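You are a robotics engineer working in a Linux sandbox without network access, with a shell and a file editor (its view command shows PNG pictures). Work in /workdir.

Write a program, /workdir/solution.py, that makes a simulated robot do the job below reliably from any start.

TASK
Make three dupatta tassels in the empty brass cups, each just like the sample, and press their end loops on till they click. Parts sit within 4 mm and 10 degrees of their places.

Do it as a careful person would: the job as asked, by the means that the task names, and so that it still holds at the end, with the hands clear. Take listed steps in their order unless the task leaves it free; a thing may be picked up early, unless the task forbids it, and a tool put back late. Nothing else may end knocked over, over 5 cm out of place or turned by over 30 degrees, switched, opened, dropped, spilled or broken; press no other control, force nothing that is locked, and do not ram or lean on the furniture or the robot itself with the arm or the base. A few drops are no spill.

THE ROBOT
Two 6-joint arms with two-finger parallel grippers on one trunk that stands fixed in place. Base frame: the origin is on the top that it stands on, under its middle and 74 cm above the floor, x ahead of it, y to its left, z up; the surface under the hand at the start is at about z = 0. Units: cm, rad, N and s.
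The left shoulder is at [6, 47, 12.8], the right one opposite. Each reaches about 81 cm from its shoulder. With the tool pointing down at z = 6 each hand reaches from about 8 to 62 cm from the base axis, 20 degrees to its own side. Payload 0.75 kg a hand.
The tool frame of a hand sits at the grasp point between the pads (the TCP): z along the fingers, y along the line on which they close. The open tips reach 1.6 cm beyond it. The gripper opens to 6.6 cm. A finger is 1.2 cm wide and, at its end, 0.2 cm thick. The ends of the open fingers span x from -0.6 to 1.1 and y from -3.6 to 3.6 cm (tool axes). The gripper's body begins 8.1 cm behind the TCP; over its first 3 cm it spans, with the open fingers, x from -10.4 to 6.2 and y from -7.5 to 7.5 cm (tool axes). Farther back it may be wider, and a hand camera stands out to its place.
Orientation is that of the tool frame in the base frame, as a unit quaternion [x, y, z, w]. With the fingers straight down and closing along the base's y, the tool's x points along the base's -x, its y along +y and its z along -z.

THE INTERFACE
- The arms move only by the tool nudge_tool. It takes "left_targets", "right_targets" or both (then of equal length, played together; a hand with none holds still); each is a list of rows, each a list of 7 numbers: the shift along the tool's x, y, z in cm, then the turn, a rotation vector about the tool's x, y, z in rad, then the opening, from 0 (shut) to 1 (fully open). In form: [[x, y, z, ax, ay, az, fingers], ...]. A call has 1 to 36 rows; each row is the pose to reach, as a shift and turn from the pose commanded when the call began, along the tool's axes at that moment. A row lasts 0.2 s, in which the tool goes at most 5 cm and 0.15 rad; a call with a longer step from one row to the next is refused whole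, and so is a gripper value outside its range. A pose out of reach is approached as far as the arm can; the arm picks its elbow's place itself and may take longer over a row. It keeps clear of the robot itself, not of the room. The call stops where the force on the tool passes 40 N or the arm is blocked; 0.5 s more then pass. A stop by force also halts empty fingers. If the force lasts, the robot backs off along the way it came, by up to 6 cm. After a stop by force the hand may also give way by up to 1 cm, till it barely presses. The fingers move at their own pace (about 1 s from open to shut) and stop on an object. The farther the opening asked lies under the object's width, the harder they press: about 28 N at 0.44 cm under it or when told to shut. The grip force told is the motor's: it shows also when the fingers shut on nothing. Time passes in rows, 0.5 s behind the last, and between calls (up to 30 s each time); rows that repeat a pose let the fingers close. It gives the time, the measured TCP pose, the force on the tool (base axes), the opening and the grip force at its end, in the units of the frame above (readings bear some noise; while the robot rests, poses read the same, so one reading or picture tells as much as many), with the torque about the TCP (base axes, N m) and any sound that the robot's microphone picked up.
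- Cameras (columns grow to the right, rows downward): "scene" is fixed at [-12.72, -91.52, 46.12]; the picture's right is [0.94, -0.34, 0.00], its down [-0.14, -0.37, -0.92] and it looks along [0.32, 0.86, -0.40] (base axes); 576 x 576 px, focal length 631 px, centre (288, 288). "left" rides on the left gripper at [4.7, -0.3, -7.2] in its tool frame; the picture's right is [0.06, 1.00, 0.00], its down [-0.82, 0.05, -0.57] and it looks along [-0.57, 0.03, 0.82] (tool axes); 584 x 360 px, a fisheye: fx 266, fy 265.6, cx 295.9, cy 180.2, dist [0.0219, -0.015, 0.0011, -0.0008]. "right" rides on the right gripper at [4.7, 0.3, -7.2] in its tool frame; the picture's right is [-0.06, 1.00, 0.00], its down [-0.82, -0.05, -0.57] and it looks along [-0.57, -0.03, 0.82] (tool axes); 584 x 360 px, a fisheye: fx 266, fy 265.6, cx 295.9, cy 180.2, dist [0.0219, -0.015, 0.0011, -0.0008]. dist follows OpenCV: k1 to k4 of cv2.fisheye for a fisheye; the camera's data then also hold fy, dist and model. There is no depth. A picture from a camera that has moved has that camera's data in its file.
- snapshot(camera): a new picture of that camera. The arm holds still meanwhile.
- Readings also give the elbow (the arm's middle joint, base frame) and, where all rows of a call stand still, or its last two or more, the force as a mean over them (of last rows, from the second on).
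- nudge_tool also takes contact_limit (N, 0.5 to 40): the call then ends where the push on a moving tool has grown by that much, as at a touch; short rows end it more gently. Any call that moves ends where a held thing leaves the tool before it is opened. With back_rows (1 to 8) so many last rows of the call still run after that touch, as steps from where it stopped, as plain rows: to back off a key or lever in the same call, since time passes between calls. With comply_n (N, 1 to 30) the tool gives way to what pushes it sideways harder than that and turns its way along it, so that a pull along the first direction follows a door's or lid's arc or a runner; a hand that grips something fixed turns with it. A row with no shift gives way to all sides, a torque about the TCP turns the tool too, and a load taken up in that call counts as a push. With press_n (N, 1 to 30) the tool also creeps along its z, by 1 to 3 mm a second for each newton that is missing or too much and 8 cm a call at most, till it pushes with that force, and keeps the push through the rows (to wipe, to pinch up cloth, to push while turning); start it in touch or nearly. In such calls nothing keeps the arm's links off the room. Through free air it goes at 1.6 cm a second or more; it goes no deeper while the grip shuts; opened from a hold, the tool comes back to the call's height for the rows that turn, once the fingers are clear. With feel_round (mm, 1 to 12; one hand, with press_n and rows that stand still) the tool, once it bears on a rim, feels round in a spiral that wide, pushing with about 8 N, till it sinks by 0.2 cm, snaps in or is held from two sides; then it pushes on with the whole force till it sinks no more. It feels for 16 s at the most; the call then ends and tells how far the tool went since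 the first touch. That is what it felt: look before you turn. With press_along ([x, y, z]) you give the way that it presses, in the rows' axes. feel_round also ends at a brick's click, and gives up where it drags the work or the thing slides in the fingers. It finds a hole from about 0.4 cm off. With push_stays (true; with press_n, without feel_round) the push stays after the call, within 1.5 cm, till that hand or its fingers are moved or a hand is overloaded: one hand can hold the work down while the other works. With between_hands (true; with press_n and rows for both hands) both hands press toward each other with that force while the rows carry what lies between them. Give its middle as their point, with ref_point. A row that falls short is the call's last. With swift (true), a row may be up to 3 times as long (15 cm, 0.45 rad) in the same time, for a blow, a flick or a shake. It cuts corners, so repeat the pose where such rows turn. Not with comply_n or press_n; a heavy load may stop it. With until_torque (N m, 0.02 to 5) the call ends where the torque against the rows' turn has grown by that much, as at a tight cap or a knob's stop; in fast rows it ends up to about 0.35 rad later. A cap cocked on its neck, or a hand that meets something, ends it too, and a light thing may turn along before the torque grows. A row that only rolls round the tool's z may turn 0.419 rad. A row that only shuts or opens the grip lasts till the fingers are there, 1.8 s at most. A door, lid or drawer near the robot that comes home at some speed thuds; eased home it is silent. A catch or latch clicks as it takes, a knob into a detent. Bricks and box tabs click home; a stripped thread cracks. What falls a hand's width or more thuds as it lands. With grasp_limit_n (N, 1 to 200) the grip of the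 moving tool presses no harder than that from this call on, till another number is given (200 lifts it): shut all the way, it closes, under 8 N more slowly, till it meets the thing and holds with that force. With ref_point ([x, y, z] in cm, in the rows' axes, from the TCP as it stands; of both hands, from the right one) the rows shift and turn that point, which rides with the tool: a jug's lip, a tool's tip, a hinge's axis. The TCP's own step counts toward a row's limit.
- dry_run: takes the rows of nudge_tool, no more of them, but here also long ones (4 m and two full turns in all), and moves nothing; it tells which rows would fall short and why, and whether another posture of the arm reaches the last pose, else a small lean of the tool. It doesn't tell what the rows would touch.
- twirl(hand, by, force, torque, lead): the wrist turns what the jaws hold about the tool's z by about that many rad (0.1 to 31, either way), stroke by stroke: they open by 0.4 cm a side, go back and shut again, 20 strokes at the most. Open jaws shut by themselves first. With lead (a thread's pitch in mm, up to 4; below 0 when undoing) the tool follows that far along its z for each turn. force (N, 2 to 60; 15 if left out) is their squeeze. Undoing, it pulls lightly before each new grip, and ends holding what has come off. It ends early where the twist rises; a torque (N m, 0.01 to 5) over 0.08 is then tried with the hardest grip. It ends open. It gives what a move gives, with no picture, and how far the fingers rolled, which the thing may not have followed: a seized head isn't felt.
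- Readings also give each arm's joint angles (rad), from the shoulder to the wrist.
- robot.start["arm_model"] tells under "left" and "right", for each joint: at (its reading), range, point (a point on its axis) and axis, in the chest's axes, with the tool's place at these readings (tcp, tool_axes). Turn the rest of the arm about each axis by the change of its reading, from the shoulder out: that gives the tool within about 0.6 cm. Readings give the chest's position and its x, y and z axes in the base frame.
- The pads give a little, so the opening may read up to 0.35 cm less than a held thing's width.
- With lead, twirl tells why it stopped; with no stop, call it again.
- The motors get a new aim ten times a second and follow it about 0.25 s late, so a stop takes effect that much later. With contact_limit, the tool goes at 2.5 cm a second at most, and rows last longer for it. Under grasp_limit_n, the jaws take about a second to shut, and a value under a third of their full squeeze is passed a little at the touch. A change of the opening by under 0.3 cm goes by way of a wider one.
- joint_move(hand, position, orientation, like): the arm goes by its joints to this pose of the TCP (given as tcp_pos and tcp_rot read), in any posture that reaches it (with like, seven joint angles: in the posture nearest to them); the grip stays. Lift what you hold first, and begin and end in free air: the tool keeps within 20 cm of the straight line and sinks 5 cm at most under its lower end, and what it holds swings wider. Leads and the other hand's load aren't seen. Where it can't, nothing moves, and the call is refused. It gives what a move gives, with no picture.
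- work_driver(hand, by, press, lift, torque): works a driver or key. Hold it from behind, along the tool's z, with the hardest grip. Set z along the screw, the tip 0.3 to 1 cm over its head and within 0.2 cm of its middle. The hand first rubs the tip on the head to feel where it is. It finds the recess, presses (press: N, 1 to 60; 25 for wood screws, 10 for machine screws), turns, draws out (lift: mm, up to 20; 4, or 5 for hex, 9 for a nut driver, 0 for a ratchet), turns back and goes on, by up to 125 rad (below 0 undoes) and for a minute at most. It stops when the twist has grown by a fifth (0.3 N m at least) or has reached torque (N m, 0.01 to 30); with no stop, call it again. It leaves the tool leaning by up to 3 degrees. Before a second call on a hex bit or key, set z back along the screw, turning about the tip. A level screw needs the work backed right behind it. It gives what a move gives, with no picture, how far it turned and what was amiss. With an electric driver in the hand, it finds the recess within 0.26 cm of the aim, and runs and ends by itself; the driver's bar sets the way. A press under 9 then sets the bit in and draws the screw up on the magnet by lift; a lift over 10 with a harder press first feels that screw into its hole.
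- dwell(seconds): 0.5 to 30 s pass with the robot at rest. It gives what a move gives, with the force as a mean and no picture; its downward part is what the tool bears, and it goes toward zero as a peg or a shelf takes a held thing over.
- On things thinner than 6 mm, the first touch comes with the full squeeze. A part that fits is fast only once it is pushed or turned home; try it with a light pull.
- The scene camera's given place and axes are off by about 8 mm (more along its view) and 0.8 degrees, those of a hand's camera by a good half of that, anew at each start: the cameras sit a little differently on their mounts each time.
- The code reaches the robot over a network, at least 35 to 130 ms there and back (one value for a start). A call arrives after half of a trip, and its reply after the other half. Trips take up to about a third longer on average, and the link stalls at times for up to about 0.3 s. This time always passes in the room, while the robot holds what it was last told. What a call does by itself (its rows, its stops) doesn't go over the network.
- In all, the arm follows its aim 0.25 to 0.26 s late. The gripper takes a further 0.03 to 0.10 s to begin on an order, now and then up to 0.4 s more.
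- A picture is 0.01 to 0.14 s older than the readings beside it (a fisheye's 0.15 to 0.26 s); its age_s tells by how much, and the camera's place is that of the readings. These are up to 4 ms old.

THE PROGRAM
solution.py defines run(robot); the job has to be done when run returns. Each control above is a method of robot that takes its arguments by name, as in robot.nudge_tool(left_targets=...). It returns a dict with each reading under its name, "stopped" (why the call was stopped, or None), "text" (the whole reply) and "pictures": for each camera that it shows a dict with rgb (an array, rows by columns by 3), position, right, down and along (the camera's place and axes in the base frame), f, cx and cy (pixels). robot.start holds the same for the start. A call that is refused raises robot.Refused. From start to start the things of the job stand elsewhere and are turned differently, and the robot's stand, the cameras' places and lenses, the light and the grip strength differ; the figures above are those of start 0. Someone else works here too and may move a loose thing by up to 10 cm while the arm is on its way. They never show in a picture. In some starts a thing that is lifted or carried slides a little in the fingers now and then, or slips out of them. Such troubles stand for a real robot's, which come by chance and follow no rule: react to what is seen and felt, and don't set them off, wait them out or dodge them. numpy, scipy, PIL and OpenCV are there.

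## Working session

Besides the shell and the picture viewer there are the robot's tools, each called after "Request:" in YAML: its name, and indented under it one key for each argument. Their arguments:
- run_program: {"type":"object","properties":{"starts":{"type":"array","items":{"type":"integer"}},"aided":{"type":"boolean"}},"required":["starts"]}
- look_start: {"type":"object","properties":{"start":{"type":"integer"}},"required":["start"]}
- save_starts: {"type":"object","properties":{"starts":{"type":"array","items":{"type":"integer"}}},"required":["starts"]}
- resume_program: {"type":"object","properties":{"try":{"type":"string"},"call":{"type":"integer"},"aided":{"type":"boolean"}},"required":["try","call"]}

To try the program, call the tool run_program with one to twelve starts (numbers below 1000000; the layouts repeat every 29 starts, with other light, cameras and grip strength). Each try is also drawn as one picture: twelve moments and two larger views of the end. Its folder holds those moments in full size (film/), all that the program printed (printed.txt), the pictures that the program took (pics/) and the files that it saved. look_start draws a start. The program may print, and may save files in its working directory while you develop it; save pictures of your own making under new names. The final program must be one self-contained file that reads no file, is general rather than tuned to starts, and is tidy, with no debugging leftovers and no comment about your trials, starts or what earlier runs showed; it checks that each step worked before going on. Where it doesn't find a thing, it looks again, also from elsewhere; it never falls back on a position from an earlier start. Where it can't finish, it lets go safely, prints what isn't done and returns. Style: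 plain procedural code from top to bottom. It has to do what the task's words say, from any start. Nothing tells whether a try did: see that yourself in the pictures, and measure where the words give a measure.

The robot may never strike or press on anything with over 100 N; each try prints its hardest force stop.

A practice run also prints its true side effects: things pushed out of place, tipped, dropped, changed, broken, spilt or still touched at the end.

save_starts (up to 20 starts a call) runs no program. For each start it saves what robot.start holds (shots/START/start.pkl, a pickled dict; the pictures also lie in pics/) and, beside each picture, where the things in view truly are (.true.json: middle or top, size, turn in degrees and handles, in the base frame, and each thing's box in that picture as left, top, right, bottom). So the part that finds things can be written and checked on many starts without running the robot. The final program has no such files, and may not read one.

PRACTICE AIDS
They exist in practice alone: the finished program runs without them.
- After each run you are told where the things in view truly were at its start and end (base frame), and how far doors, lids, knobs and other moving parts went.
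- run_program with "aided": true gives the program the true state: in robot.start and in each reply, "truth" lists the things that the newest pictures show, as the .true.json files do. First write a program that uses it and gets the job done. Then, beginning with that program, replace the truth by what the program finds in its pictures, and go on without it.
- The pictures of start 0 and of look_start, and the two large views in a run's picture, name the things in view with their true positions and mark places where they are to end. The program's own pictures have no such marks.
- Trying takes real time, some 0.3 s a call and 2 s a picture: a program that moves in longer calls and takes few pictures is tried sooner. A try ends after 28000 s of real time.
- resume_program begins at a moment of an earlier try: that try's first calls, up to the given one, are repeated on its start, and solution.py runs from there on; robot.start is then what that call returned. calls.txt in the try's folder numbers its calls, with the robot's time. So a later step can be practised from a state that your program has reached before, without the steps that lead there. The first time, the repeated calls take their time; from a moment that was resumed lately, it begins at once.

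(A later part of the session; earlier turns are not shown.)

```bash
cd /workdir; cat src/g_hands.py
```

```text
# ---------------------------------------------------------------- handling

def sight_of(view, mark):
    """Sight of a part near its mark, or None."""
    kind = mark["kind"]
    sight = fit_outline(view, kind, foot_of(mark), mark["axis"], reach=14, hidden=2.2 if kind == "tassel" else -1)
    note("   sight", kind, sight and (round(sight["match"], 2), round(sight["shown"], 2), round(size_error(view, sight, mark["floor"]), 3), sight["tints"]))
    plain = sight and sight["match"] > 0.53 and sight["shown"] > 0.35 * (kind == "pearl") and true_colour(sight)
    return sight if plain and abs(size_error(view, sight, mark["floor"])) < 0.08 else None


def true_colour(sight):
    red, blue, _ = sight["tints"]
    gold = blue < -0.15 and red < 0.45
    return {"tassel": red > 0.4, "bead": red < -0.3, "pearl": blue > -0.08 and abs(red) < 0.25}.get(sight["kind"], gold)


def locate(view, mark, within=np.inf):
    """Find a part near its mark and move the mark there. Gives the sight, or None."""
    sight = sight_of(view, mark)
    foot = sight and ground_at(view, sight, mark["floor"])
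    if not sight or length((foot - mark["foot"])[:2]) > within:
        return None
    note("  located", foot - mark["foot"], truth_miss(mark["kind"], foot))
    mark["foot"] = foot
    return sight


def inspect(hand, mark):
    """Make sure that a part still is at its mark."""
    view = snap(hand)
    sight = locate(view, mark)
    if not sight:
        mark["there"], WORLD["lost at"] = False, mark["foot"]
        raise Trouble(f"a {mark['kind']} is not where it was")
    return view, sight


def load_foot(hand):
    return tool_point(hand, ARM[hand]["load"]["foot"])


def check_load(hand, view):
    """Measure how the load sits in the fingers now. Gives the angle by which it has surely turned."""
    load, (eye, mount) = ARM[hand]["load"], ARM[hand]["mount"]
    kind, lift = load["kind"], middle_of(load["kind"])
    if ARM[hand]["width"] < 0.5:
        raise Trouble(f"the {kind} has slipped out of the fingers")
    sight = fit_pose(view, kind, view["tcp"] + view["tool"] @ load["foot"], view["tool"] @ load["axis"])
    if not sight or sight["match"] < 0.45:
        note("LOAD NOT SEEN", sight and sight["match"], truth_load(hand))
        return 0.0
    ray, axis = mount @ unit(sight["middle"]), mount @ sight["axis"]
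    turned = length(axis - load["axis"])
    sure = turned > SURE_TURN[kind]
    if sure:
        load["foot"], load["axis"] = load["foot"] + HOLD[kind][0] * (load["axis"] - axis), axis
    middle = load["foot"] + lift * load["axis"]
    new = eye + ray * length(middle - eye)
    leeway = 1.0 if sure or kind == "tassel" else 1.5 * max(length(new - middle) - 0.06, 0)
    new += ray * np.clip(length(sight["middle"]) * load["scale"] - length(middle - eye), -leeway, leeway)
    load["foot"] = new - lift * load["axis"]
    note("  load", new - middle, "turned", round(np.degrees(turned)), "match", round(sight["match"], 2), "width", ARM[hand]["width"], truth_load(hand))
    if turned > max(SURE_TURN[kind], 0.1): note("TURNED", kind, round(np.degrees(turned)), truth_load(hand))
    return turned if sure else 0.0


def approach(hand, mark, load, heading):
    """Bring the open hand to where its camera shows a part from near by."""
    axes = attitude(heading, load["tilt"])
    ARM[hand]["grip"] = opening(mark["kind"]) / FULL_OPENING
    travel(hand, *stand_off(foot_of(mark) - axes @ load["foot"], axes))
    view, sight = inspect(hand, mark)
    if mark["kind"] == "loop" and "ring" not in mark:
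        mark["ring"] = find_ring(view, sight)[0]


def close_in(hand, mark, load, heading):
    """Lower the open fingers round a part till it sits between them as `load` tells. Gives the last view and sight."""
    kind, axes = mark["kind"], attitude(heading, load["tilt"])
    approach(hand, mark, load, heading)
    slide(hand, foot_of(mark) - axes @ load["foot"] + min(TALL[kind], 2.3) * UP, axes, pace=2.0)
    view, sight = inspect(hand, mark)
    if kind == "loop" and mark["axis"][2] == 1:
        planned, mark["ring"] = mark["ring"], find_ring(view, sight)[0]
        note("  ring", np.degrees([planned, mark["ring"]]), truth_near(kind, mark["foot"]))
        if abs(np.sin(mark["ring"] - planned)) > 0.3:
            raise Trouble("a loop's ring stands otherwise than it seemed")
    slide(hand, foot_of(mark) - axes @ load["foot"] + 0.5 * UP, axes, settle=1)
    sink(hand, load["foot"], foot_of(mark), axes, within=0.1)
    centre(hand, load["foot"], foot_of(mark), axes, within=0.15)
    miss = tool_point(hand, load["foot"]) - foot_of(mark)
    if length(miss[:2]) > 0.45 or miss[2] > (0.28 if kind == "cap" else 0.6):
        mark["missed"] = True
        raise Trouble(f"the fingers do not get down round the {kind}")
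    return view, sight


def pick(hand, mark, load, heading):
    """Take a part so that it sits in the fingers as `load` tells, and lift it."""
    arm, kind = ARM[hand], mark["kind"]
    view, sight = close_in(hand, mark, load, heading)
    load["scale"], view = np.exp(size_error(view, sight, mark["floor"])), snap(hand)
    sight = locate(view, mark, within=0.18)
    if sight:
        load["scale"] = np.exp(size_error(view, sight, mark["floor"]))
    grip(hand, 0)
    position, axes = pose(hand)
    note("  gripped", arm["width"], "off", axes.T @ (foot_of(mark) - position) - load["foot"], "moved", position - view["tcp"])
    if abs(arm["width"] - HOLD[kind][2]) > 0.4:
        grip(hand, opening(kind))
        mark["missed"] = True
        raise Trouble(f"the fingers did not close on the {kind}")
    load["foot"], load["axis"] = view["tool"].T @ (foot_of(mark) - view["tcp"]), axes.T @ mark["axis"]
    load["foot"][1] = -HOLD[kind][0] * load["axis"][1]
    load["ring"] = mark.get("ring", 0) - heading
    arm["load"], mark["there"], WORLD["taken"] = load, False, mark
    truth_grasp(hand)
    slide(hand, position + 3.5 * UP, axes, pace=1.5)
    check_load(hand, snap(hand))


def heading_for(hand, foot, rise, heading):
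    """The heading to set the load on with: the planned one, unless the load has turned too far for that."""
    load, things = ARM[hand]["load"], nearby(foot)
    turned = length(load["axis"] - held(load["kind"], load["tilt"])["axis"])
    if turned < 0.1:
        return heading
    options = filter(None, (stance(hand, load, foot, rise, things, heading + swivel) for swivel in SWIVELS[:9]))
    _, room, best = max(options, key=lambda option: option[0] - 0.5 * abs(option[2] - heading), default=(-9, -9, 0))
    note("  refit", round(room, 1), np.degrees(best - heading))
    if room < -0.3 or turned > MOST_TURN:
        raise Trouble(f"the {load['kind']} has turned too far in the fingers")
    return best


def carry(hand, foot, rise, heading):
    """Carry the load till it hangs upright above a place. Gives its heading and a picture from there."""
    for _ in range(3):
        heading = heading_for(hand, foot, rise, heading)
        travel(hand, *carrying(ARM[hand]["load"], foot + rise * UP, heading))
        view = snap(hand)
        if check_load(hand, view) < 0.1:
            break
    return heading, view


def release(hand):
    """Open the fingers and draw back."""
    arm = ARM[hand]
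    grip(hand, opening(arm["load"]["kind"]))
    arm["load"] = None
    slide(hand, *stand_off(*pose(hand)), pace=2.0)


def bring(hand, foot, heading, pace=1.2):
    """Move the upright load in a straight line till its foot is at a place."""
    slide(hand, *carrying(ARM[hand]["load"], foot, heading), pace=pace)


def lower(hand, foot, heading, step=0.3, within=0.08):
    """Lower the upright load to a place by feel. Gives False if something holds it up."""
    load = ARM[hand]["load"]
    return sink(hand, load["foot"], foot, carrying(load, foot, heading)[1], step, within)


def hover(hand, foot, heading):
    """Bring the load from above to exactly a place."""
    load = ARM[hand]["load"]
    bring(hand, foot + 0.7 * UP, heading)
    lower(hand, foot, heading, within=0.15)
    centre(hand, load["foot"], foot, carrying(load, foot, heading)[1])
    note("  hover", load_foot(hand) - foot, truth_load(hand))


def ease_in(hand, foot, heading):
    """Lower the load into a hollow. Where it catches on the edge, try a little to each side."""
    shifts = [0 * UP] + [0.2 * level(heading + k * np.pi / 2) for k in (2, 0, 1, 3)]
    return any(lower(hand, foot + shift, heading) for shift in shifts)


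def put_down(hand, foot, heading):
    """Stand the load on the table. Gives its new mark."""
    kind = ARM[hand]["load"]["kind"]
    heading, _ = carry(hand, foot, 3.5, heading)
    bring(hand, foot + 0.6 * UP, heading)
    lower(hand, foot, heading)
    release(hand)
    mark = new_mark(kind, foot, foot[2])
    inspect(hand, mark)
    return mark


def nudges(heading):
    """Changes of aim for one attempt after another. A camera judges least well along its view."""
    return [a * level(heading) + b * level(heading + np.pi / 2)
            for a, b in ((0, 0), (0, 0), (-0.2, 0), (0.2, 0), (-0.4, 0), (0.4, 0), (0, 0.2), (0, -0.2))]


def seat_tassel(hand, stack, heading):
    """Stand the held tassel in a cup."""
    foot, rim = stack["cup"]["foot"], (CUP_RIM - CUP_FLOOR) * UP
    for nudge in nudges(heading)[:6]:
        heading, view = carry(hand, foot, rise_over("tassel"), heading)
        sight = fit_rim(view, foot)
        note("  rim", sight and (ground_at(view, sight, CUP_FLOOR) - foot, sight["match"]))
        aim = (ground_at(view, sight, CUP_FLOOR) if sight else foot) + nudge
        hover(hand, aim + rim + 0.3 * UP, heading)
        if ease_in(hand, aim + rim - 0.8 * UP, heading):
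            bring(hand, aim + 0.5 * UP, heading, pace=0.6)
            if not lower(hand, aim, heading) and load_foot(hand)[2] > CUP_FLOOR + 0.4:
                lower(hand, aim, heading)
            note("  seated", load_foot(hand) - aim, truth_load(hand))
            if load_foot(hand)[2] < CUP_FLOOR + 0.9:
                break
        note("  MISSED", load_foot(hand) - aim, truth_load(hand))
        bring(hand, foot + rise_over("tassel") * UP, heading)
    else:
        raise Trouble("the tassel does not go into its cup")
    release(hand)
    mark = new_mark("tassel", foot, CUP_FLOOR)
    inspect(hand, mark)
    stack["parts"].append(mark)


def place_on_pin(view, mark, rise=0.0):
    """Where a part on a pin is, which may have swayed, if it stands so far above its mark; or None."""
    for shift in [0 * UP] + [0.6 * level(k * np.pi / 3) for k in range(6)]:
        moved = {**mark, "foot": mark["foot"] + shift + rise * UP, "floor": mark["floor"] + rise}
        if locate(view, moved):
            return moved["foot"]
    return None


def bare_tip(view, stack, bare_from):
    """Where the tip of a stack's pin shows, or None."""
    upright = stack["cup"]["foot"] + PIN_TIP * UP
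    tip = find_tip(view, upright, bare_from)
    return tip if tip is not None and length(tip - upright) < 0.9 else None


def sight_pin(view, stack):
    """Where a stack's tip is, by the median of cup, tip and its top large part; and that part's mark, if it shows."""
    cup, part = stack["cup"]["foot"], stack["parts"][:3][-1]
    tip, place = bare_tip(view, stack, SEAT[LAYERS[len(stack["parts"])]]), place_on_pin(view, part)
    note("  tip", tip if tip is None else tip - cup, "guess", place if place is None else place - cup, 1.0, truth_tip(stack, cup if tip is None else tip))
    if tip is None:
        WORLD["doubted"] = stack
        raise Trouble("the pin of a tassel is not to be seen")
    if place is None:
        return np.r_[(tip + cup)[:2] / 2, tip[2]], None
    return np.r_[np.median([cup, tip, place], 0)[:2], tip[2]], {**part, "foot": place}


def pushed_aside(view, part):
    """Whether the pin has given way since a part on it was sighted."""
    place = place_on_pin(view, part)
    share = (part["floor"] + 1.2 * middle_of(part["kind"]) - CUP_FLOOR) / PIN_TIP
    note("  pin moved", place if place is None else (place - part["foot"]) / share)
    return place is None or length(place - part["foot"]) > 0.6 * share


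def came_along(view, part, rise):
    """Whether a part on the pin has risen by about that much: then, taken for halfway up, it seems farther off."""
    place = place_on_pin(view, part, rise / 2)
    return place is not None and (place - part["foot"])[:2] @ (part["foot"] - view["eye"])[:2] > 0


def press(hand, foot, heading):
    """Push the held loop home, harder and harder, till it clicks or slips off. Gives True at the click."""
    arm = ARM[hand]
    goal = solve(hand, *carrying(arm["load"], foot, heading), arm["q"])
    if goal is None:
        raise Trouble(f"the {hand} hand cannot reach far enough to press")
    _, _, axes, points = chain(hand, goal)
    torque = np.cross(axes, foot - points) @ -UP
    way = np.where(abs(torque) > 1, np.sign(torque), arm["way"])
    for force in (0, 3, 6, 9, 12, 15):
        send(hand, [goal + lag(hand, goal, way) + force * torque / STIFFNESS] * 2)
        miss = load_foot(hand) - foot
        note("  press", force, miss, arm["width"], arm["heard"], truth_load(hand))
        if "snap" in arm["heard"] or length(miss[:2]) > 0.45 or miss[2] < -0.45:
            break
    send(hand, [arm["q"] + lag(hand, goal, 0 * way)] * 2)
    arm["wander"] = np.zeros(6)
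    return "snap" in arm["heard"]


def enter(hand, tip, part, heading):
    """Lower the load over the tip of the pin. Gives True if it has gone on, and a loop if it has clicked."""
    arm = ARM[hand]
    arm["heard"], loop = "", arm["load"]["kind"] == "loop"
    hover(hand, tip + 0.45 * UP, heading)
    lower(hand, tip - (0.45 if loop else 1.0) * UP, heading, step=0.25, within=0.15)
    if loop and "snap" in arm["heard"]:
        return True
    view, load = snap(hand), dict(arm["load"])
    note("  entered", load_foot(hand) - tip, truth_load(hand))
    deep = load_foot(hand)[2] < tip[2] - (0.27 if loop else 0.55)
    straight = deep and check_load(hand, view) < 0.28
    arm["load"] = load
    if not straight or (part and pushed_aside(view, part)):
        return False
    return not loop or press(hand, np.r_[tip[:2], SEAT["loop"]], heading)


def draw_off(hand, tip, part):
    """Lift the load off the pin. If the tassel comes along, the pin is in its hole: put both back and give False."""
    position, axes = pose(hand)
    rise = np.clip(tip[2] - load_foot(hand)[2], 0.9, 1.3)
    slide(hand, position + rise * UP, axes, pace=0.5)
    if part and came_along(snap(hand), part, rise):
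        note("CAME ALONG", truth_load(hand))
        slide(hand, position, axes, pace=0.5)
        return False
    slide(hand, pose(hand)[0] + (tip[2] + 2.3 - load_foot(hand)[2]) * UP, axes)
    return True


def thread(hand, stack, heading):
    """Set the held part on a tassel's pin."""
    arm = ARM[hand]
    kind = arm["load"]["kind"]
    seat = seat_of(stack, kind)
    for nudge in nudges(heading):
        heading, view = carry(hand, seat + level(heading), rise_over(kind), heading)
        tip, part = sight_pin(view, stack)
        if enter(hand, tip + nudge, part, heading):
            break
        note("MISSED", kind, load_foot(hand) - tip, truth_load(hand))
        if not draw_off(hand, tip, part):
            break
        check_load(hand, snap(hand))
    else:
        raise Trouble(f"the {kind} does not go onto the pin")
    if kind != "loop":
        bring(hand, seat + 0.5 * UP, heading, pace=0.8)
        lower(hand, seat + 0.05 * UP, heading, within=0.15)
        note("  seated", load_foot(hand) - seat, truth_load(hand))
    elif "snap" not in arm["heard"]:
        press(hand, seat, heading)
    release(hand)
    mark = new_mark(kind, seat, seat[2])
    if kind == "loop": note("  ring", np.degrees(WORLD["row"]), truth_near(kind, seat))
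    if "snap" not in arm["heard"] if kind == "loop" else place_on_pin(snap(hand), mark) is None:
        mark["there"], WORLD["lost at"], WORLD["doubted"] = False, seat, stack
        raise Trouble(f"the {kind} does not sit on its pin")
    stack["parts"].append(mark)
```

```bash
cd /workdir; cat src/h_job.py src/i_mend.py src/j_work.py src/z_run.py
```

```text
# ---------------------------------------------------------------- the job

def loose(kind):
    placed = [id(part) for stack in STACKS for part in stack["parts"]]
    return [mark for mark in MARKS if mark["kind"] == kind and mark["there"] and id(mark) not in placed]


def seat_of(stack, kind):
    return np.r_[stack["cup"]["foot"][:2], SEAT[kind]]


def at_home(hand):
    return length(pose(hand)[0] - post(hand, *HOME)[0]) < 3


def use(hand):
    """Send the other hand out of the way."""
    if hand is None:
        raise Trouble("neither hand can get at the part")
    other = HANDS[hand == "left"]
    if not at_home(other):
        travel(other, *post(other, *HOME))


def free_spots(extra):
    """Open places on the table between the arms, the roomiest first."""
    spots = np.mgrid[12:50:3, -36:37:3, :1].reshape(3, -1).T + [0, 0, 0.0]
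    things = np.vstack([obstacles(), *extra])
    low, high = gaps_to(things, spots + 0.5 * UP), gaps_to(things, spots + 9 * UP)
    merit = np.minimum(low, 5) + 0.5 * np.minimum(high, 12) - 0.12 * length(spots - [24, 0, 0])
    return [spots[k] for k in np.argsort(-merit) if low[k] > 3 and not floor_at(spots[k])][:25]


def takes_of(mark, extra=()):
    """The stances to take a part in. A loop is taken across its ring only where there is no room otherwise."""
    takes = best_stances(mark["kind"], mark["foot"], 3.5, extra, mark.get("ring"))
    if "ring" in mark and roomiest(takes) < 0:
        return max(takes, best_stances("loop", mark["foot"], 3.5, extra), key=roomiest)
    return takes


def gives_of(stack, kind):
    return best_stances(kind, seat_of(stack, kind), rise_over(kind), line=WORLD["row"] if kind == "loop" else None)


def study_ring(mark):
    """Look at a loop from near by, to learn how its ring stands."""
    takes = takes_of(mark)
    _, _, hand, tilt = best_way(takes, takes)
    use(hand)
    approach(hand, mark, held("loop", tilt), takes[hand, tilt][2])


def cornered(mark, takes):
    """Whether a part is a cap that the tray's rim keeps the fingers from getting down round."""
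    on_tray = mark["kind"] == "cap" and mark["floor"] > TRAY_FLOOR / 2 and floor_at(mark["foot"]) == TRAY_FLOOR
    if not on_tray or mark.get("raked"):
        return False
    row, column = cell_of(mark["foot"])[::-1]
    return WORLD["clutter"][TRAY_RIM][row, column] < 3 and (roomiest(takes) < 0.25 or mark.get("missed", False))


def rake(mark):
    """Push a cap toward the middle of the tray with one finger, whose tip passes over the rim."""
    inward = unit(cell_place(WORLD["tray"].mean(0)[::-1], mark["foot"][2]) - mark["foot"])
    lift = (TRAY_RIM - TRAY_FLOOR) * UP
    takes = best_stances("cap", mark["foot"] + lift, 3.5, line=np.arctan2(inward[0], -inward[1]))
    _, _, hand, tilt = best_way(takes, takes)
    use(hand)
    load, heading, mark["raked"] = held("cap", tilt), takes[hand, tilt][2], True
    note("RAKE", mark["foot"], hand, round(np.degrees(tilt)), np.degrees(heading), takes[hand, tilt][1])
    load["foot"] = load["foot"] - load["axis"] * lift[2]
    close_in(hand, mark, load, heading)
    position, axes = pose(hand)
    push = axes[:, 1] * np.sign(axes[:, 1] @ inward)
    slide(hand, position + 3.2 * push, axes, pace=0.4)
    note("  raked", tool_point(hand, load["foot"]) - mark["foot"], push)
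    mark["foot"] = mark["foot"] + (3.2 - FINGER_PLAY) * push
    slide(hand, *stand_off(position + (3.2 - FINGER_PLAY) * push, axes), pace=2.0)
    inspect(hand, mark)


def relay(mark, gives, extra=()):
    """Move a part to an open place from which it can be set on."""
    kind, options = mark["kind"], []
    if kind == "loop" and "ring" not in mark:
        study_ring(mark)
    if cornered(mark, takes_of(mark)):
        rake(mark)
    takes = takes_of(mark)
    for spot in free_spots(extra):
        there = best_stances(kind, spot, 3.5, extra)
        first, second = best_way(takes, there), best_way(there, gives)
        options.append((first[0] + second[0], first, spot, there))
        if first[1] > min(0.8, roomiest(takes) - 0.2) and second[1] > 0.8:
            break
    _, (_, _, hand, tilt), spot, there = max(options, key=lambda option: option[0])
    use(hand)
    note("RELAY", kind, mark["foot"], "to", spot, hand, round(np.degrees(tilt)))
    pick(hand, mark, held(kind, tilt), takes[hand, tilt][2])
    put_down(hand, spot, there[hand, tilt][2])["relayed"] = True


def clear_the_cups():
    """Move away the parts that the standing tassels would hem in."""
    tassels = [cylinders("tassel", stack["cup"]["foot"]) for stack in STACKS]
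    for kind in LAYERS[1:]:
        for mark in loose(kind):
            if min(length(mark["foot"] - stack["cup"]["foot"]) for stack in STACKS) < 13:
                later, now = (roomiest(takes_of(mark, extra)) for extra in (tassels, ()))
                if later < min(0.6, now - 0.3):
                    relay(mark, gives_of(STACKS[1], kind), tassels)


def roomiest(stances):
    return max((room for _, room, _ in stances.values()), default=-9)


def add_part(kind):
    """Bring one more part of a kind onto a stack that lacks it, or at least nearer to that."""
    stacks = [stack for stack in STACKS if len(stack["parts"]) == LAYERS.index(kind)]
    parts = loose(kind)
    if not parts:
        raise Trouble(f"no {kind} is to be seen")
    takes, gives = [takes_of(part) for part in parts], [gives_of(stack, kind) for stack in stacks]
    merits = np.array([[best_way(take, give)[0] for give in gives] for take in takes])
    pairs = list(zip(*linear_sum_assignment(-np.maximum(merits, -1))))
    if kind == "tassel":
        far = np.argmax([bearing("left", stack["cup"]["foot"])[1] for stack in stacks])
        pairs = [(part, far) for part in range(len(parts))]
    i, j = max(pairs, key=lambda pair: merits[pair])
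    part, stack, take, give = parts[i], stacks[j], takes[i], gives[j]
    least = min(0.4, roomiest(take) - 0.3, roomiest(give) - 0.3)
    _, room, hand, tilt = best_way(take, give)
    if cornered(part, take):
        return rake(part)
    if room < least:
        return relay(part, give)
    if kind == "loop":
        if "ring" not in part:
            use(hand)
            approach(hand, part, held(kind, tilt), take[hand, tilt][2])
        turning = turning_stances(part, seat_of(stack, kind), give.keys())
        if best_way(*turning)[1] >= least:
            take, give = turning
        elif not part.get("relayed"):
            return relay(part, give)
        else:
            take = takes_of(part)
        _, _, hand, tilt = best_way(take, give)
    use(hand)
    note("MOVE", kind, part["foot"], "to", stack["cup"]["foot"], hand, round(np.degrees(tilt)), "rooms", round(take[hand, tilt][1], 1), round(give[hand, tilt][1], 1), "headings", np.degrees([take[hand, tilt][2], give[hand, tilt][2]]), WORLD["time"])
    pick(hand, part, held(kind, tilt), take[hand, tilt][2])
    heading = give[hand, tilt][2]
    if kind == "loop":
        heading += np.clip(wrap(2 * (WORLD["row"] - ARM[hand]["load"]["ring"] - heading)) / 2, -0.12, 0.12)
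    (seat_tassel if kind == "tassel" else thread)(hand, stack, heading)


# ---------------------------------------------------------------- putting things right

def lacking(kind):
    """How many parts of a kind are neither on the stacks nor known to lie about."""
    return sum(len(stack["parts"]) <= LAYERS.index(kind) for stack in STACKS) - len(loose(kind))


def viewpoints(mark):
    """Hands and their poses that show a part from near by, each from another side."""
    things = obstacles()
    for hand in sorted(HANDS, key=lambda hand: abs(bearing(hand, mark["foot"])[1] - 38)):
        for swivel in (0, 1.0, -1.0, 1.9, -1.9):
            for tilt in (0.4, 0.15, 0.65):
                heading = bearing(hand, mark["foot"])[0] + swivel
                spot = stand_off(*carrying(held(mark["kind"], tilt), mark["foot"], heading))
                q = solve(hand, *spot)
                if q is None or q[2] < 0.55:
                    continue
                if min(clearance([spot], FULL_OPENING, things)[0], forearm_clearance(hand, [q], things)[0]) > 1.2:
                    yield hand, spot
                    break


def near_views(mark, most):
    """Pictures of a part from one side after another."""
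    for _, (hand, spot) in zip(range(most), viewpoints(mark)):
        use(hand)
        travel(hand, *spot)
        yield snap(hand)


def lie_of_bead(mark):
    """The middle and axis of a bead, or None. If its hole never shows, it is where it would show least."""
    kind, lines, sights = mark["kind"], [], []
    for view in near_views(mark, 7):
        sight = sight_of(view, mark)
        if not sight and not sights and lines:
            break
        lines.append(unit(mark["foot"] - view["eye"]))
        if sight:
            axis, score = find_hole(view, sight, directions(-unit(sight["middle"]), 1.3, 0.03))
            note("  hole", round(score, 2), view["axes"] @ axis)
            sights.append((score if sight["match"] > 0.7 else 0, view["axes"] @ axis, view, sight))
            if sights[-1][0] > 0.3:
                break
    if not sights:
        return None
    score, axis, view, sight = max(sights, key=lambda item: max(item[0], 0.3) + 0.01 * item[3]["match"])
    if score <= 0.3:
        axes = directions(UP, 1.6, 0.1)
        axis = axes[abs(axes @ np.transpose(lines)).max(1).argmin()]
    axis = UP if abs(axis[2]) > 0.95 else axis
    height = mark["floor"] + resting(kind, axis)
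    return on_plane(view, project(view["lens"], sight["middle"]), height), axis


def lie_of_other(mark, floor):
    """The middle and axis of a tassel or a brass part, or None."""
    kind, views = mark["kind"], list(near_views(mark, 3))
    if not views:
        return None
    middle = fit_rest(views, kind, mark["foot"], floor, 1.5)[1]
    score, middle, axis = fit_rest(views, kind, middle, floor, 0.5)
    note("  rest", round(score, 2), len(views))
    return (middle, axis) if score > {"tassel": 0.33, "cap": 0.65, "loop": 0.65}[kind] else None


def examine(kind, middle, axis, floor):
    """Look closely at what may be a part, and put it on the map if it is one."""
    mark = new_mark(kind, middle - middle_of(kind) * UP, floor)
    mark["axis"] = axis
    try:
        lie = lie_of_other(mark, floor) if kind in RESTS else lie_of_bead(mark)
    finally:
        mark["there"] = False
    note("EXAMINED", kind, middle, lie, truth_near(kind, middle))
    if lie and all(length((other["foot"] - lie[0])[:2]) > 1 for other in MARKS if other["there"]):
        mark["foot"], mark["axis"] = lie[0] - middle_of(kind) * UP, lie[1]
        mark["floor"], mark["there"] = mark["foot"][2], True


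def accounted_for(view, place):
    """Whether what the camera sees toward a place is something on the map."""
    things = obstacles()[len(WORLD["block"]):]
    cell = np.clip(cell_of(place)[::-1], 0, (TABLE[1] - TABLE[0]) * CELLS - 1)
    ray = place + np.arange(0, 24, 0.4)[:, None] * unit(view["eye"] - place)
    inside = (length(ray[:, None, :2] - things[:, :2]) < things[:, 2]) & (ray[:, 2:] < things[:, 3])
    off_table = (place[:2] < TABLE[0]).any() or (place[:2] > TABLE[1]).any()
    return inside.any() or off_table or min(WORLD["clutter"][top][cell[0], cell[1]] for top in (2.8, 8.8)) == 0


def candidates(view, kind):
    """What in a picture may be a stray part of a kind, the likeliest first, as (middle, axis, floor)."""
    found = []
    if kind in RESTS:
        for place, width in blobs(view, likeness(view)[kind == "tassel"] > 0.5, 1.0):
            size = width / (3.6 if kind == "tassel" else 2 * SHAPE[kind][0, 0])
            if 0.3 < size < 1.8 and not accounted_for(view, place):
                floor = floor_at(place)
                found.append((*fit_rest([view], kind, place, floor, 3 if kind == "tassel" else 1), floor))
    else:
        for sight in spot_parts(view):
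            place = ground_at(view, sight, sight["floor"]) + sight["lift"] * UP
            if sight["kind"] == kind and not accounted_for(view, place):
                found.append((sight["match"], place, UP, floor_at(place)))
    note("  candidates", kind, [(round(float(item[0]), 2), item[1]) for item in found])
    return [item[1:] for item in sorted(found, key=lambda item: -item[0]) if item[0] > 0.33]


def review(stack):
    """Look whether a stack still stands, and whether its next part has come down on it.

    A loop that has come down still has to be pressed on."""
    kind = LAYERS[len(stack["parts"])]
    seat, WORLD["doubted"] = seat_of(stack, kind) + 0.3 * UP * (kind == "loop"), None
    for _ in range(3 if stack["parts"] else 1):
        gives = gives_of(stack, kind)
        _, _, hand, tilt = best_way(gives, gives)
        use(hand)
        ARM[hand]["grip"] = 1.0
        travel(hand, *stand_off(*carrying(held(kind, tilt), seat, gives[hand, tilt][2])))
        view, mark = snap(hand), new_mark(kind, seat, seat[2])
        place = place_on_pin(view, mark)
        mark["there"] = place is not None and length(place - seat) < 0.6
        if kind == "loop" and mark["there"]:
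            return
        stands = bare_tip(view, stack, SEAT[LAYERS[min(len(stack["parts"]) + 1, 4)]]) is not None
        note("REVIEWED", kind, mark["there"], stands)
        mark["there"] &= stands
        if mark["there"]:
            stack["parts"].append(mark)
        if stands:
            return
        shun(hand)
    while stack["parts"]:
        stack["parts"].pop()["there"], WORLD["lost at"] = False, seat


def overlook(place):
    """The hand and the lookout that show a place well."""
    hand = min(HANDS, key=lambda hand: abs(bearing(hand, place)[1] - 35))
    direction, distance = bearing(hand, place)
    radius = np.clip(distance - 8, 21, 46)
    tilt = np.degrees(np.arctan2(distance - radius + 4.7, 33)) - 22
    return hand, (INWARD[hand] * np.degrees(direction), radius, 27, 0, np.clip(tilt, -28, 15))


def search(kind):
    """Look for missing parts: on the stack or at the spot where one was lost, round there, then everywhere."""
    lost, taken, tried = WORLD["lost at"], WORLD.get("taken"), []
    for stack in STACKS:
        if len(stack["parts"]) == LAYERS.index(kind) and length((stack["cup"]["foot"] - lost)[:2]) < 4:
            review(stack)
    if lacking(kind) > 0 and taken and taken["kind"] == kind == "tassel" and length((taken["foot"] - lost)[:2]) < 4:
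        examine(kind, taken["foot"] + middle_of(kind) * UP, UP, taken["floor"])
    near = [overlook(lost + shift) for shift in [0 * UP] + [10 * level(k * np.pi / 2) for k in range(4)]]
    for hand, spot in near + [(hand, spot) for hand in HANDS for spot in LOOKOUTS[hand]]:
        if lacking(kind) > 0 and solve(hand, *post(hand, *spot)) is not None:
            use(hand)
            travel(hand, *post(hand, *spot))
            for middle, axis, floor in candidates(snap(hand), kind):
                if lacking(kind) > 0 and all(length((middle - place)[:2]) > 1.5 for place in tried):
                    tried.append(middle)
                    examine(kind, middle, axis, floor)


def lean_left(load, tilt):
    """How far a load still leans when the hand has that tilt. A bead may stand on either end."""
    upward = (attitude(0, tilt) @ load["axis"])[2]
    return np.arccos(np.clip(upward if load["kind"] in RESTS else abs(upward), -1, 1))


def set_aside(hand):
    """Set the load down at an open place, as nearly upright as the hand can hold it, and see how it stays."""
    load, options = ARM[hand]["load"], []
    kind, lift = load["kind"], middle_of(load["kind"])
    for spot in sorted(free_spots(()), key=lambda spot: abs(bearing(hand, spot)[1] - 40)):
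        things = nearby(spot)
        for tilt in sorted(STEEP_TILTS, key=lambda tilt: lean_left(load, tilt))[:3]:
            for swivel in np.arange(-5, 7) * np.pi / 6:
                axes = attitude(bearing(hand, spot)[0] + swivel, tilt)
                top = load["axis"] * (1 if kind in RESTS else np.sign(axes[2] @ load["axis"]))
                axes = swing(axes @ top, UP, 0.1) @ axes
                middle = spot + resting(kind, axes @ top) * UP
                rating = rate_pose(hand, kind, middle - axes @ (load["foot"] + lift * load["axis"]), axes, 3.5, things)
                if rating and rating[1] > 0.3:
                    lean = np.arccos(min((axes @ top)[2], 1))
                    options.append((rating[0] - 4 * lean - 0.2 * abs(swivel), middle, axes))
        if len(options) > 25:
            break
    if not options:
        raise Trouble(f"there is no open place for the {kind}")
    _, middle, axes = max(options, key=lambda option: option[0])
    note("ASIDE", kind, middle, hand, "up", axes @ load["axis"], "fingers", axes[:, 2])
    travel(hand, middle + 3.5 * UP - axes @ (load["foot"] + lift * load["axis"]), axes)
    check_load(hand, snap(hand))
    point = load["foot"] + lift * load["axis"]
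    slide(hand, middle + 0.7 * UP - axes @ point, axes)
    sink(hand, point, middle, axes)
    note("  down", tool_point(hand, point) - middle, truth_load(hand))
    WORLD["lost at"] = middle
    release(hand)
    examine(kind, np.r_[middle[:2], lift], UP, 0.0)


def stand_up(mark):
    """Take a part that has fallen over with the hand leaning so that it can turn the part upright."""
    kind, things, options = mark["kind"], nearby(mark["foot"]), []
    for heading in np.arctan2(mark["axis"][1], mark["axis"][0]) + np.arange(24) * np.pi / 12:
        for tilt in STEEP_TILTS:
            load, axes = held_lying(mark, heading, tilt), attitude(heading, tilt)
            lean = min(lean_left(load, end) for end in np.linspace(-0.6, 0.86, 16))
            for hand in HANDS if abs(load["axis"][1]) < 0.3 or kind not in RESTS else ():
                rating = rate_pose(hand, kind, foot_of(mark) - axes @ load["foot"], axes, 3.5, things)
                if rating and rating[1] > -0.2:
                    swivel = abs(wrap(heading - bearing(hand, mark["foot"])[0]))
                    merit = min(3 * rating[1], rating[0]) - 3.5 * max(lean, 0.15) - 2 * abs(load["axis"][1])
                    options.append((merit - 0.15 * swivel - 0.3 * abs(tilt), hand, load, heading))
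    if not options:
        raise Trouble(f"a {kind} lies where no hand can get at it")
    _, hand, load, heading = max(options, key=lambda option: option[0])
    note("STAND UP", kind, mark["foot"], mark["axis"], hand, "tilt", round(np.degrees(load["tilt"])), "heading", round(np.degrees(heading)))
    use(hand)
    pick(hand, mark, load, heading)
    if kind == "tassel":
        for goal in raised(hand, ARM[hand]["q"], 9):
            slide(hand, *chain(hand, goal)[:2])
    set_aside(hand)


def back_off(hand):
    """Draw a hand up and out of whatever it is in."""
    arm = ARM[hand]
    if arm["load"] and arm["width"] < 0.5:
        arm["load"], WORLD["lost at"] = None, pose(hand)[0]
    if not arm["load"]:
        grip(hand, max(arm["width"], 3.2))
    height = pose(hand)[0][2]
    for goal in raised(hand, arm["q"], min(height + (8 if arm["load"] else 5), 24)):
        slide(hand, *chain(hand, goal)[:2])
    renew_order(hand)


def free_hands():
    """After a step that failed: draw the hands back and set down what they hold."""
    for hand in HANDS:
        if ARM[hand]["load"] or not at_home(hand):
            shun(hand)
            back_off(hand)
        if ARM[hand]["load"]:
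            set_aside(hand)
        ARM[hand]["grip"] = 1.0
    WORLD["shaken"] = False


# ---------------------------------------------------------------- from start to end

def wanted(kind):
    """Whether a stack is ready for a part of that kind."""
    return any(len(stack["parts"]) == LAYERS.index(kind) for stack in STACKS)


def prepare():
    """Before any tassel stands in the way: find the parts that the survey missed, and clear round the cups."""
    for kind in LAYERS:
        if lacking(kind) > 0 and kind not in WORLD["searched"]:
            search(kind)
    clear_the_cups()
    WORLD["prepared"] = True


def next_step(kind):
    """Do what is most pressing: recover, stand up what has fallen, find what is missing, or add a part."""
    fallen = [mark for mark in loose(kind) if mark["axis"][2] < 1]
    if WORLD["shaken"]:
        free_hands()
    elif WORLD["doubted"]:
        review(WORLD["doubted"])
    elif not WORLD["prepared"]:
        prepare()
    elif fallen:
        stand_up(fallen[0])
    elif lacking(kind) > 0 and (kind not in WORLD["searched"] or not loose(kind)):
        search(kind)
        if lacking(kind) > 0:
            WORLD["searched"].add(kind)
            raise Trouble(f"a {kind} is nowhere to be seen")
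    else:
        add_part(kind)


def work():
    """Build the stacks layer by layer, and put right what goes wrong on the way."""
    WORLD.update(shaken=False, doubted=None, prepared=False, searched=set(), setbacks=dict.fromkeys(LAYERS, 0))
    for _ in range(MOST_STEPS):
        kinds = [kind for kind in LAYERS if wanted(kind) and WORLD["setbacks"][kind] < MOST_SETBACKS]
        if not kinds:
            break
        checkpoint()
        try:
            next_step(kinds[0])
        except Trouble as trouble:
            WORLD["setbacks"][kinds[0]] += 1
            WORLD["shaken"], WORLD["prepared"] = True, WORLD["prepared"] or WORLD["setbacks"]["tassel"] >= 4
            note("TROUBLE", trouble, WORLD["time"])
            print("Setback:", trouble)


def withdraw():
    """Set down whatever is still held, and take the hands away from the work."""
    for _ in range(3):
        try:
            if WORLD["shaken"] or any(ARM[hand]["load"] for hand in HANDS):
                free_hands()
            for hand in HANDS:
                use(hand)
            return
        except Trouble as trouble:
            WORLD["shaken"] = True
            print("Setback:", trouble)


def report():
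    for number, stack in enumerate(STACKS, 1):
        missing = LAYERS[len(stack["parts"]):]
        print(f"Tassel {number} " + ("is not done; it lacks: " + ", ".join(missing) if missing else "is done."))


def run(robot):
    """Survey the table, build the three tassels, take the hands away and tell how far it got."""
    WORLD["robot"] = robot
    for hand in HANDS:
        load_arm(hand, robot.start)
    try:
        survey()
    except Trouble as trouble:
        print("No tassel is done:", trouble)
        return
    try:
        work()
    finally:
        withdraw()
        report()
```

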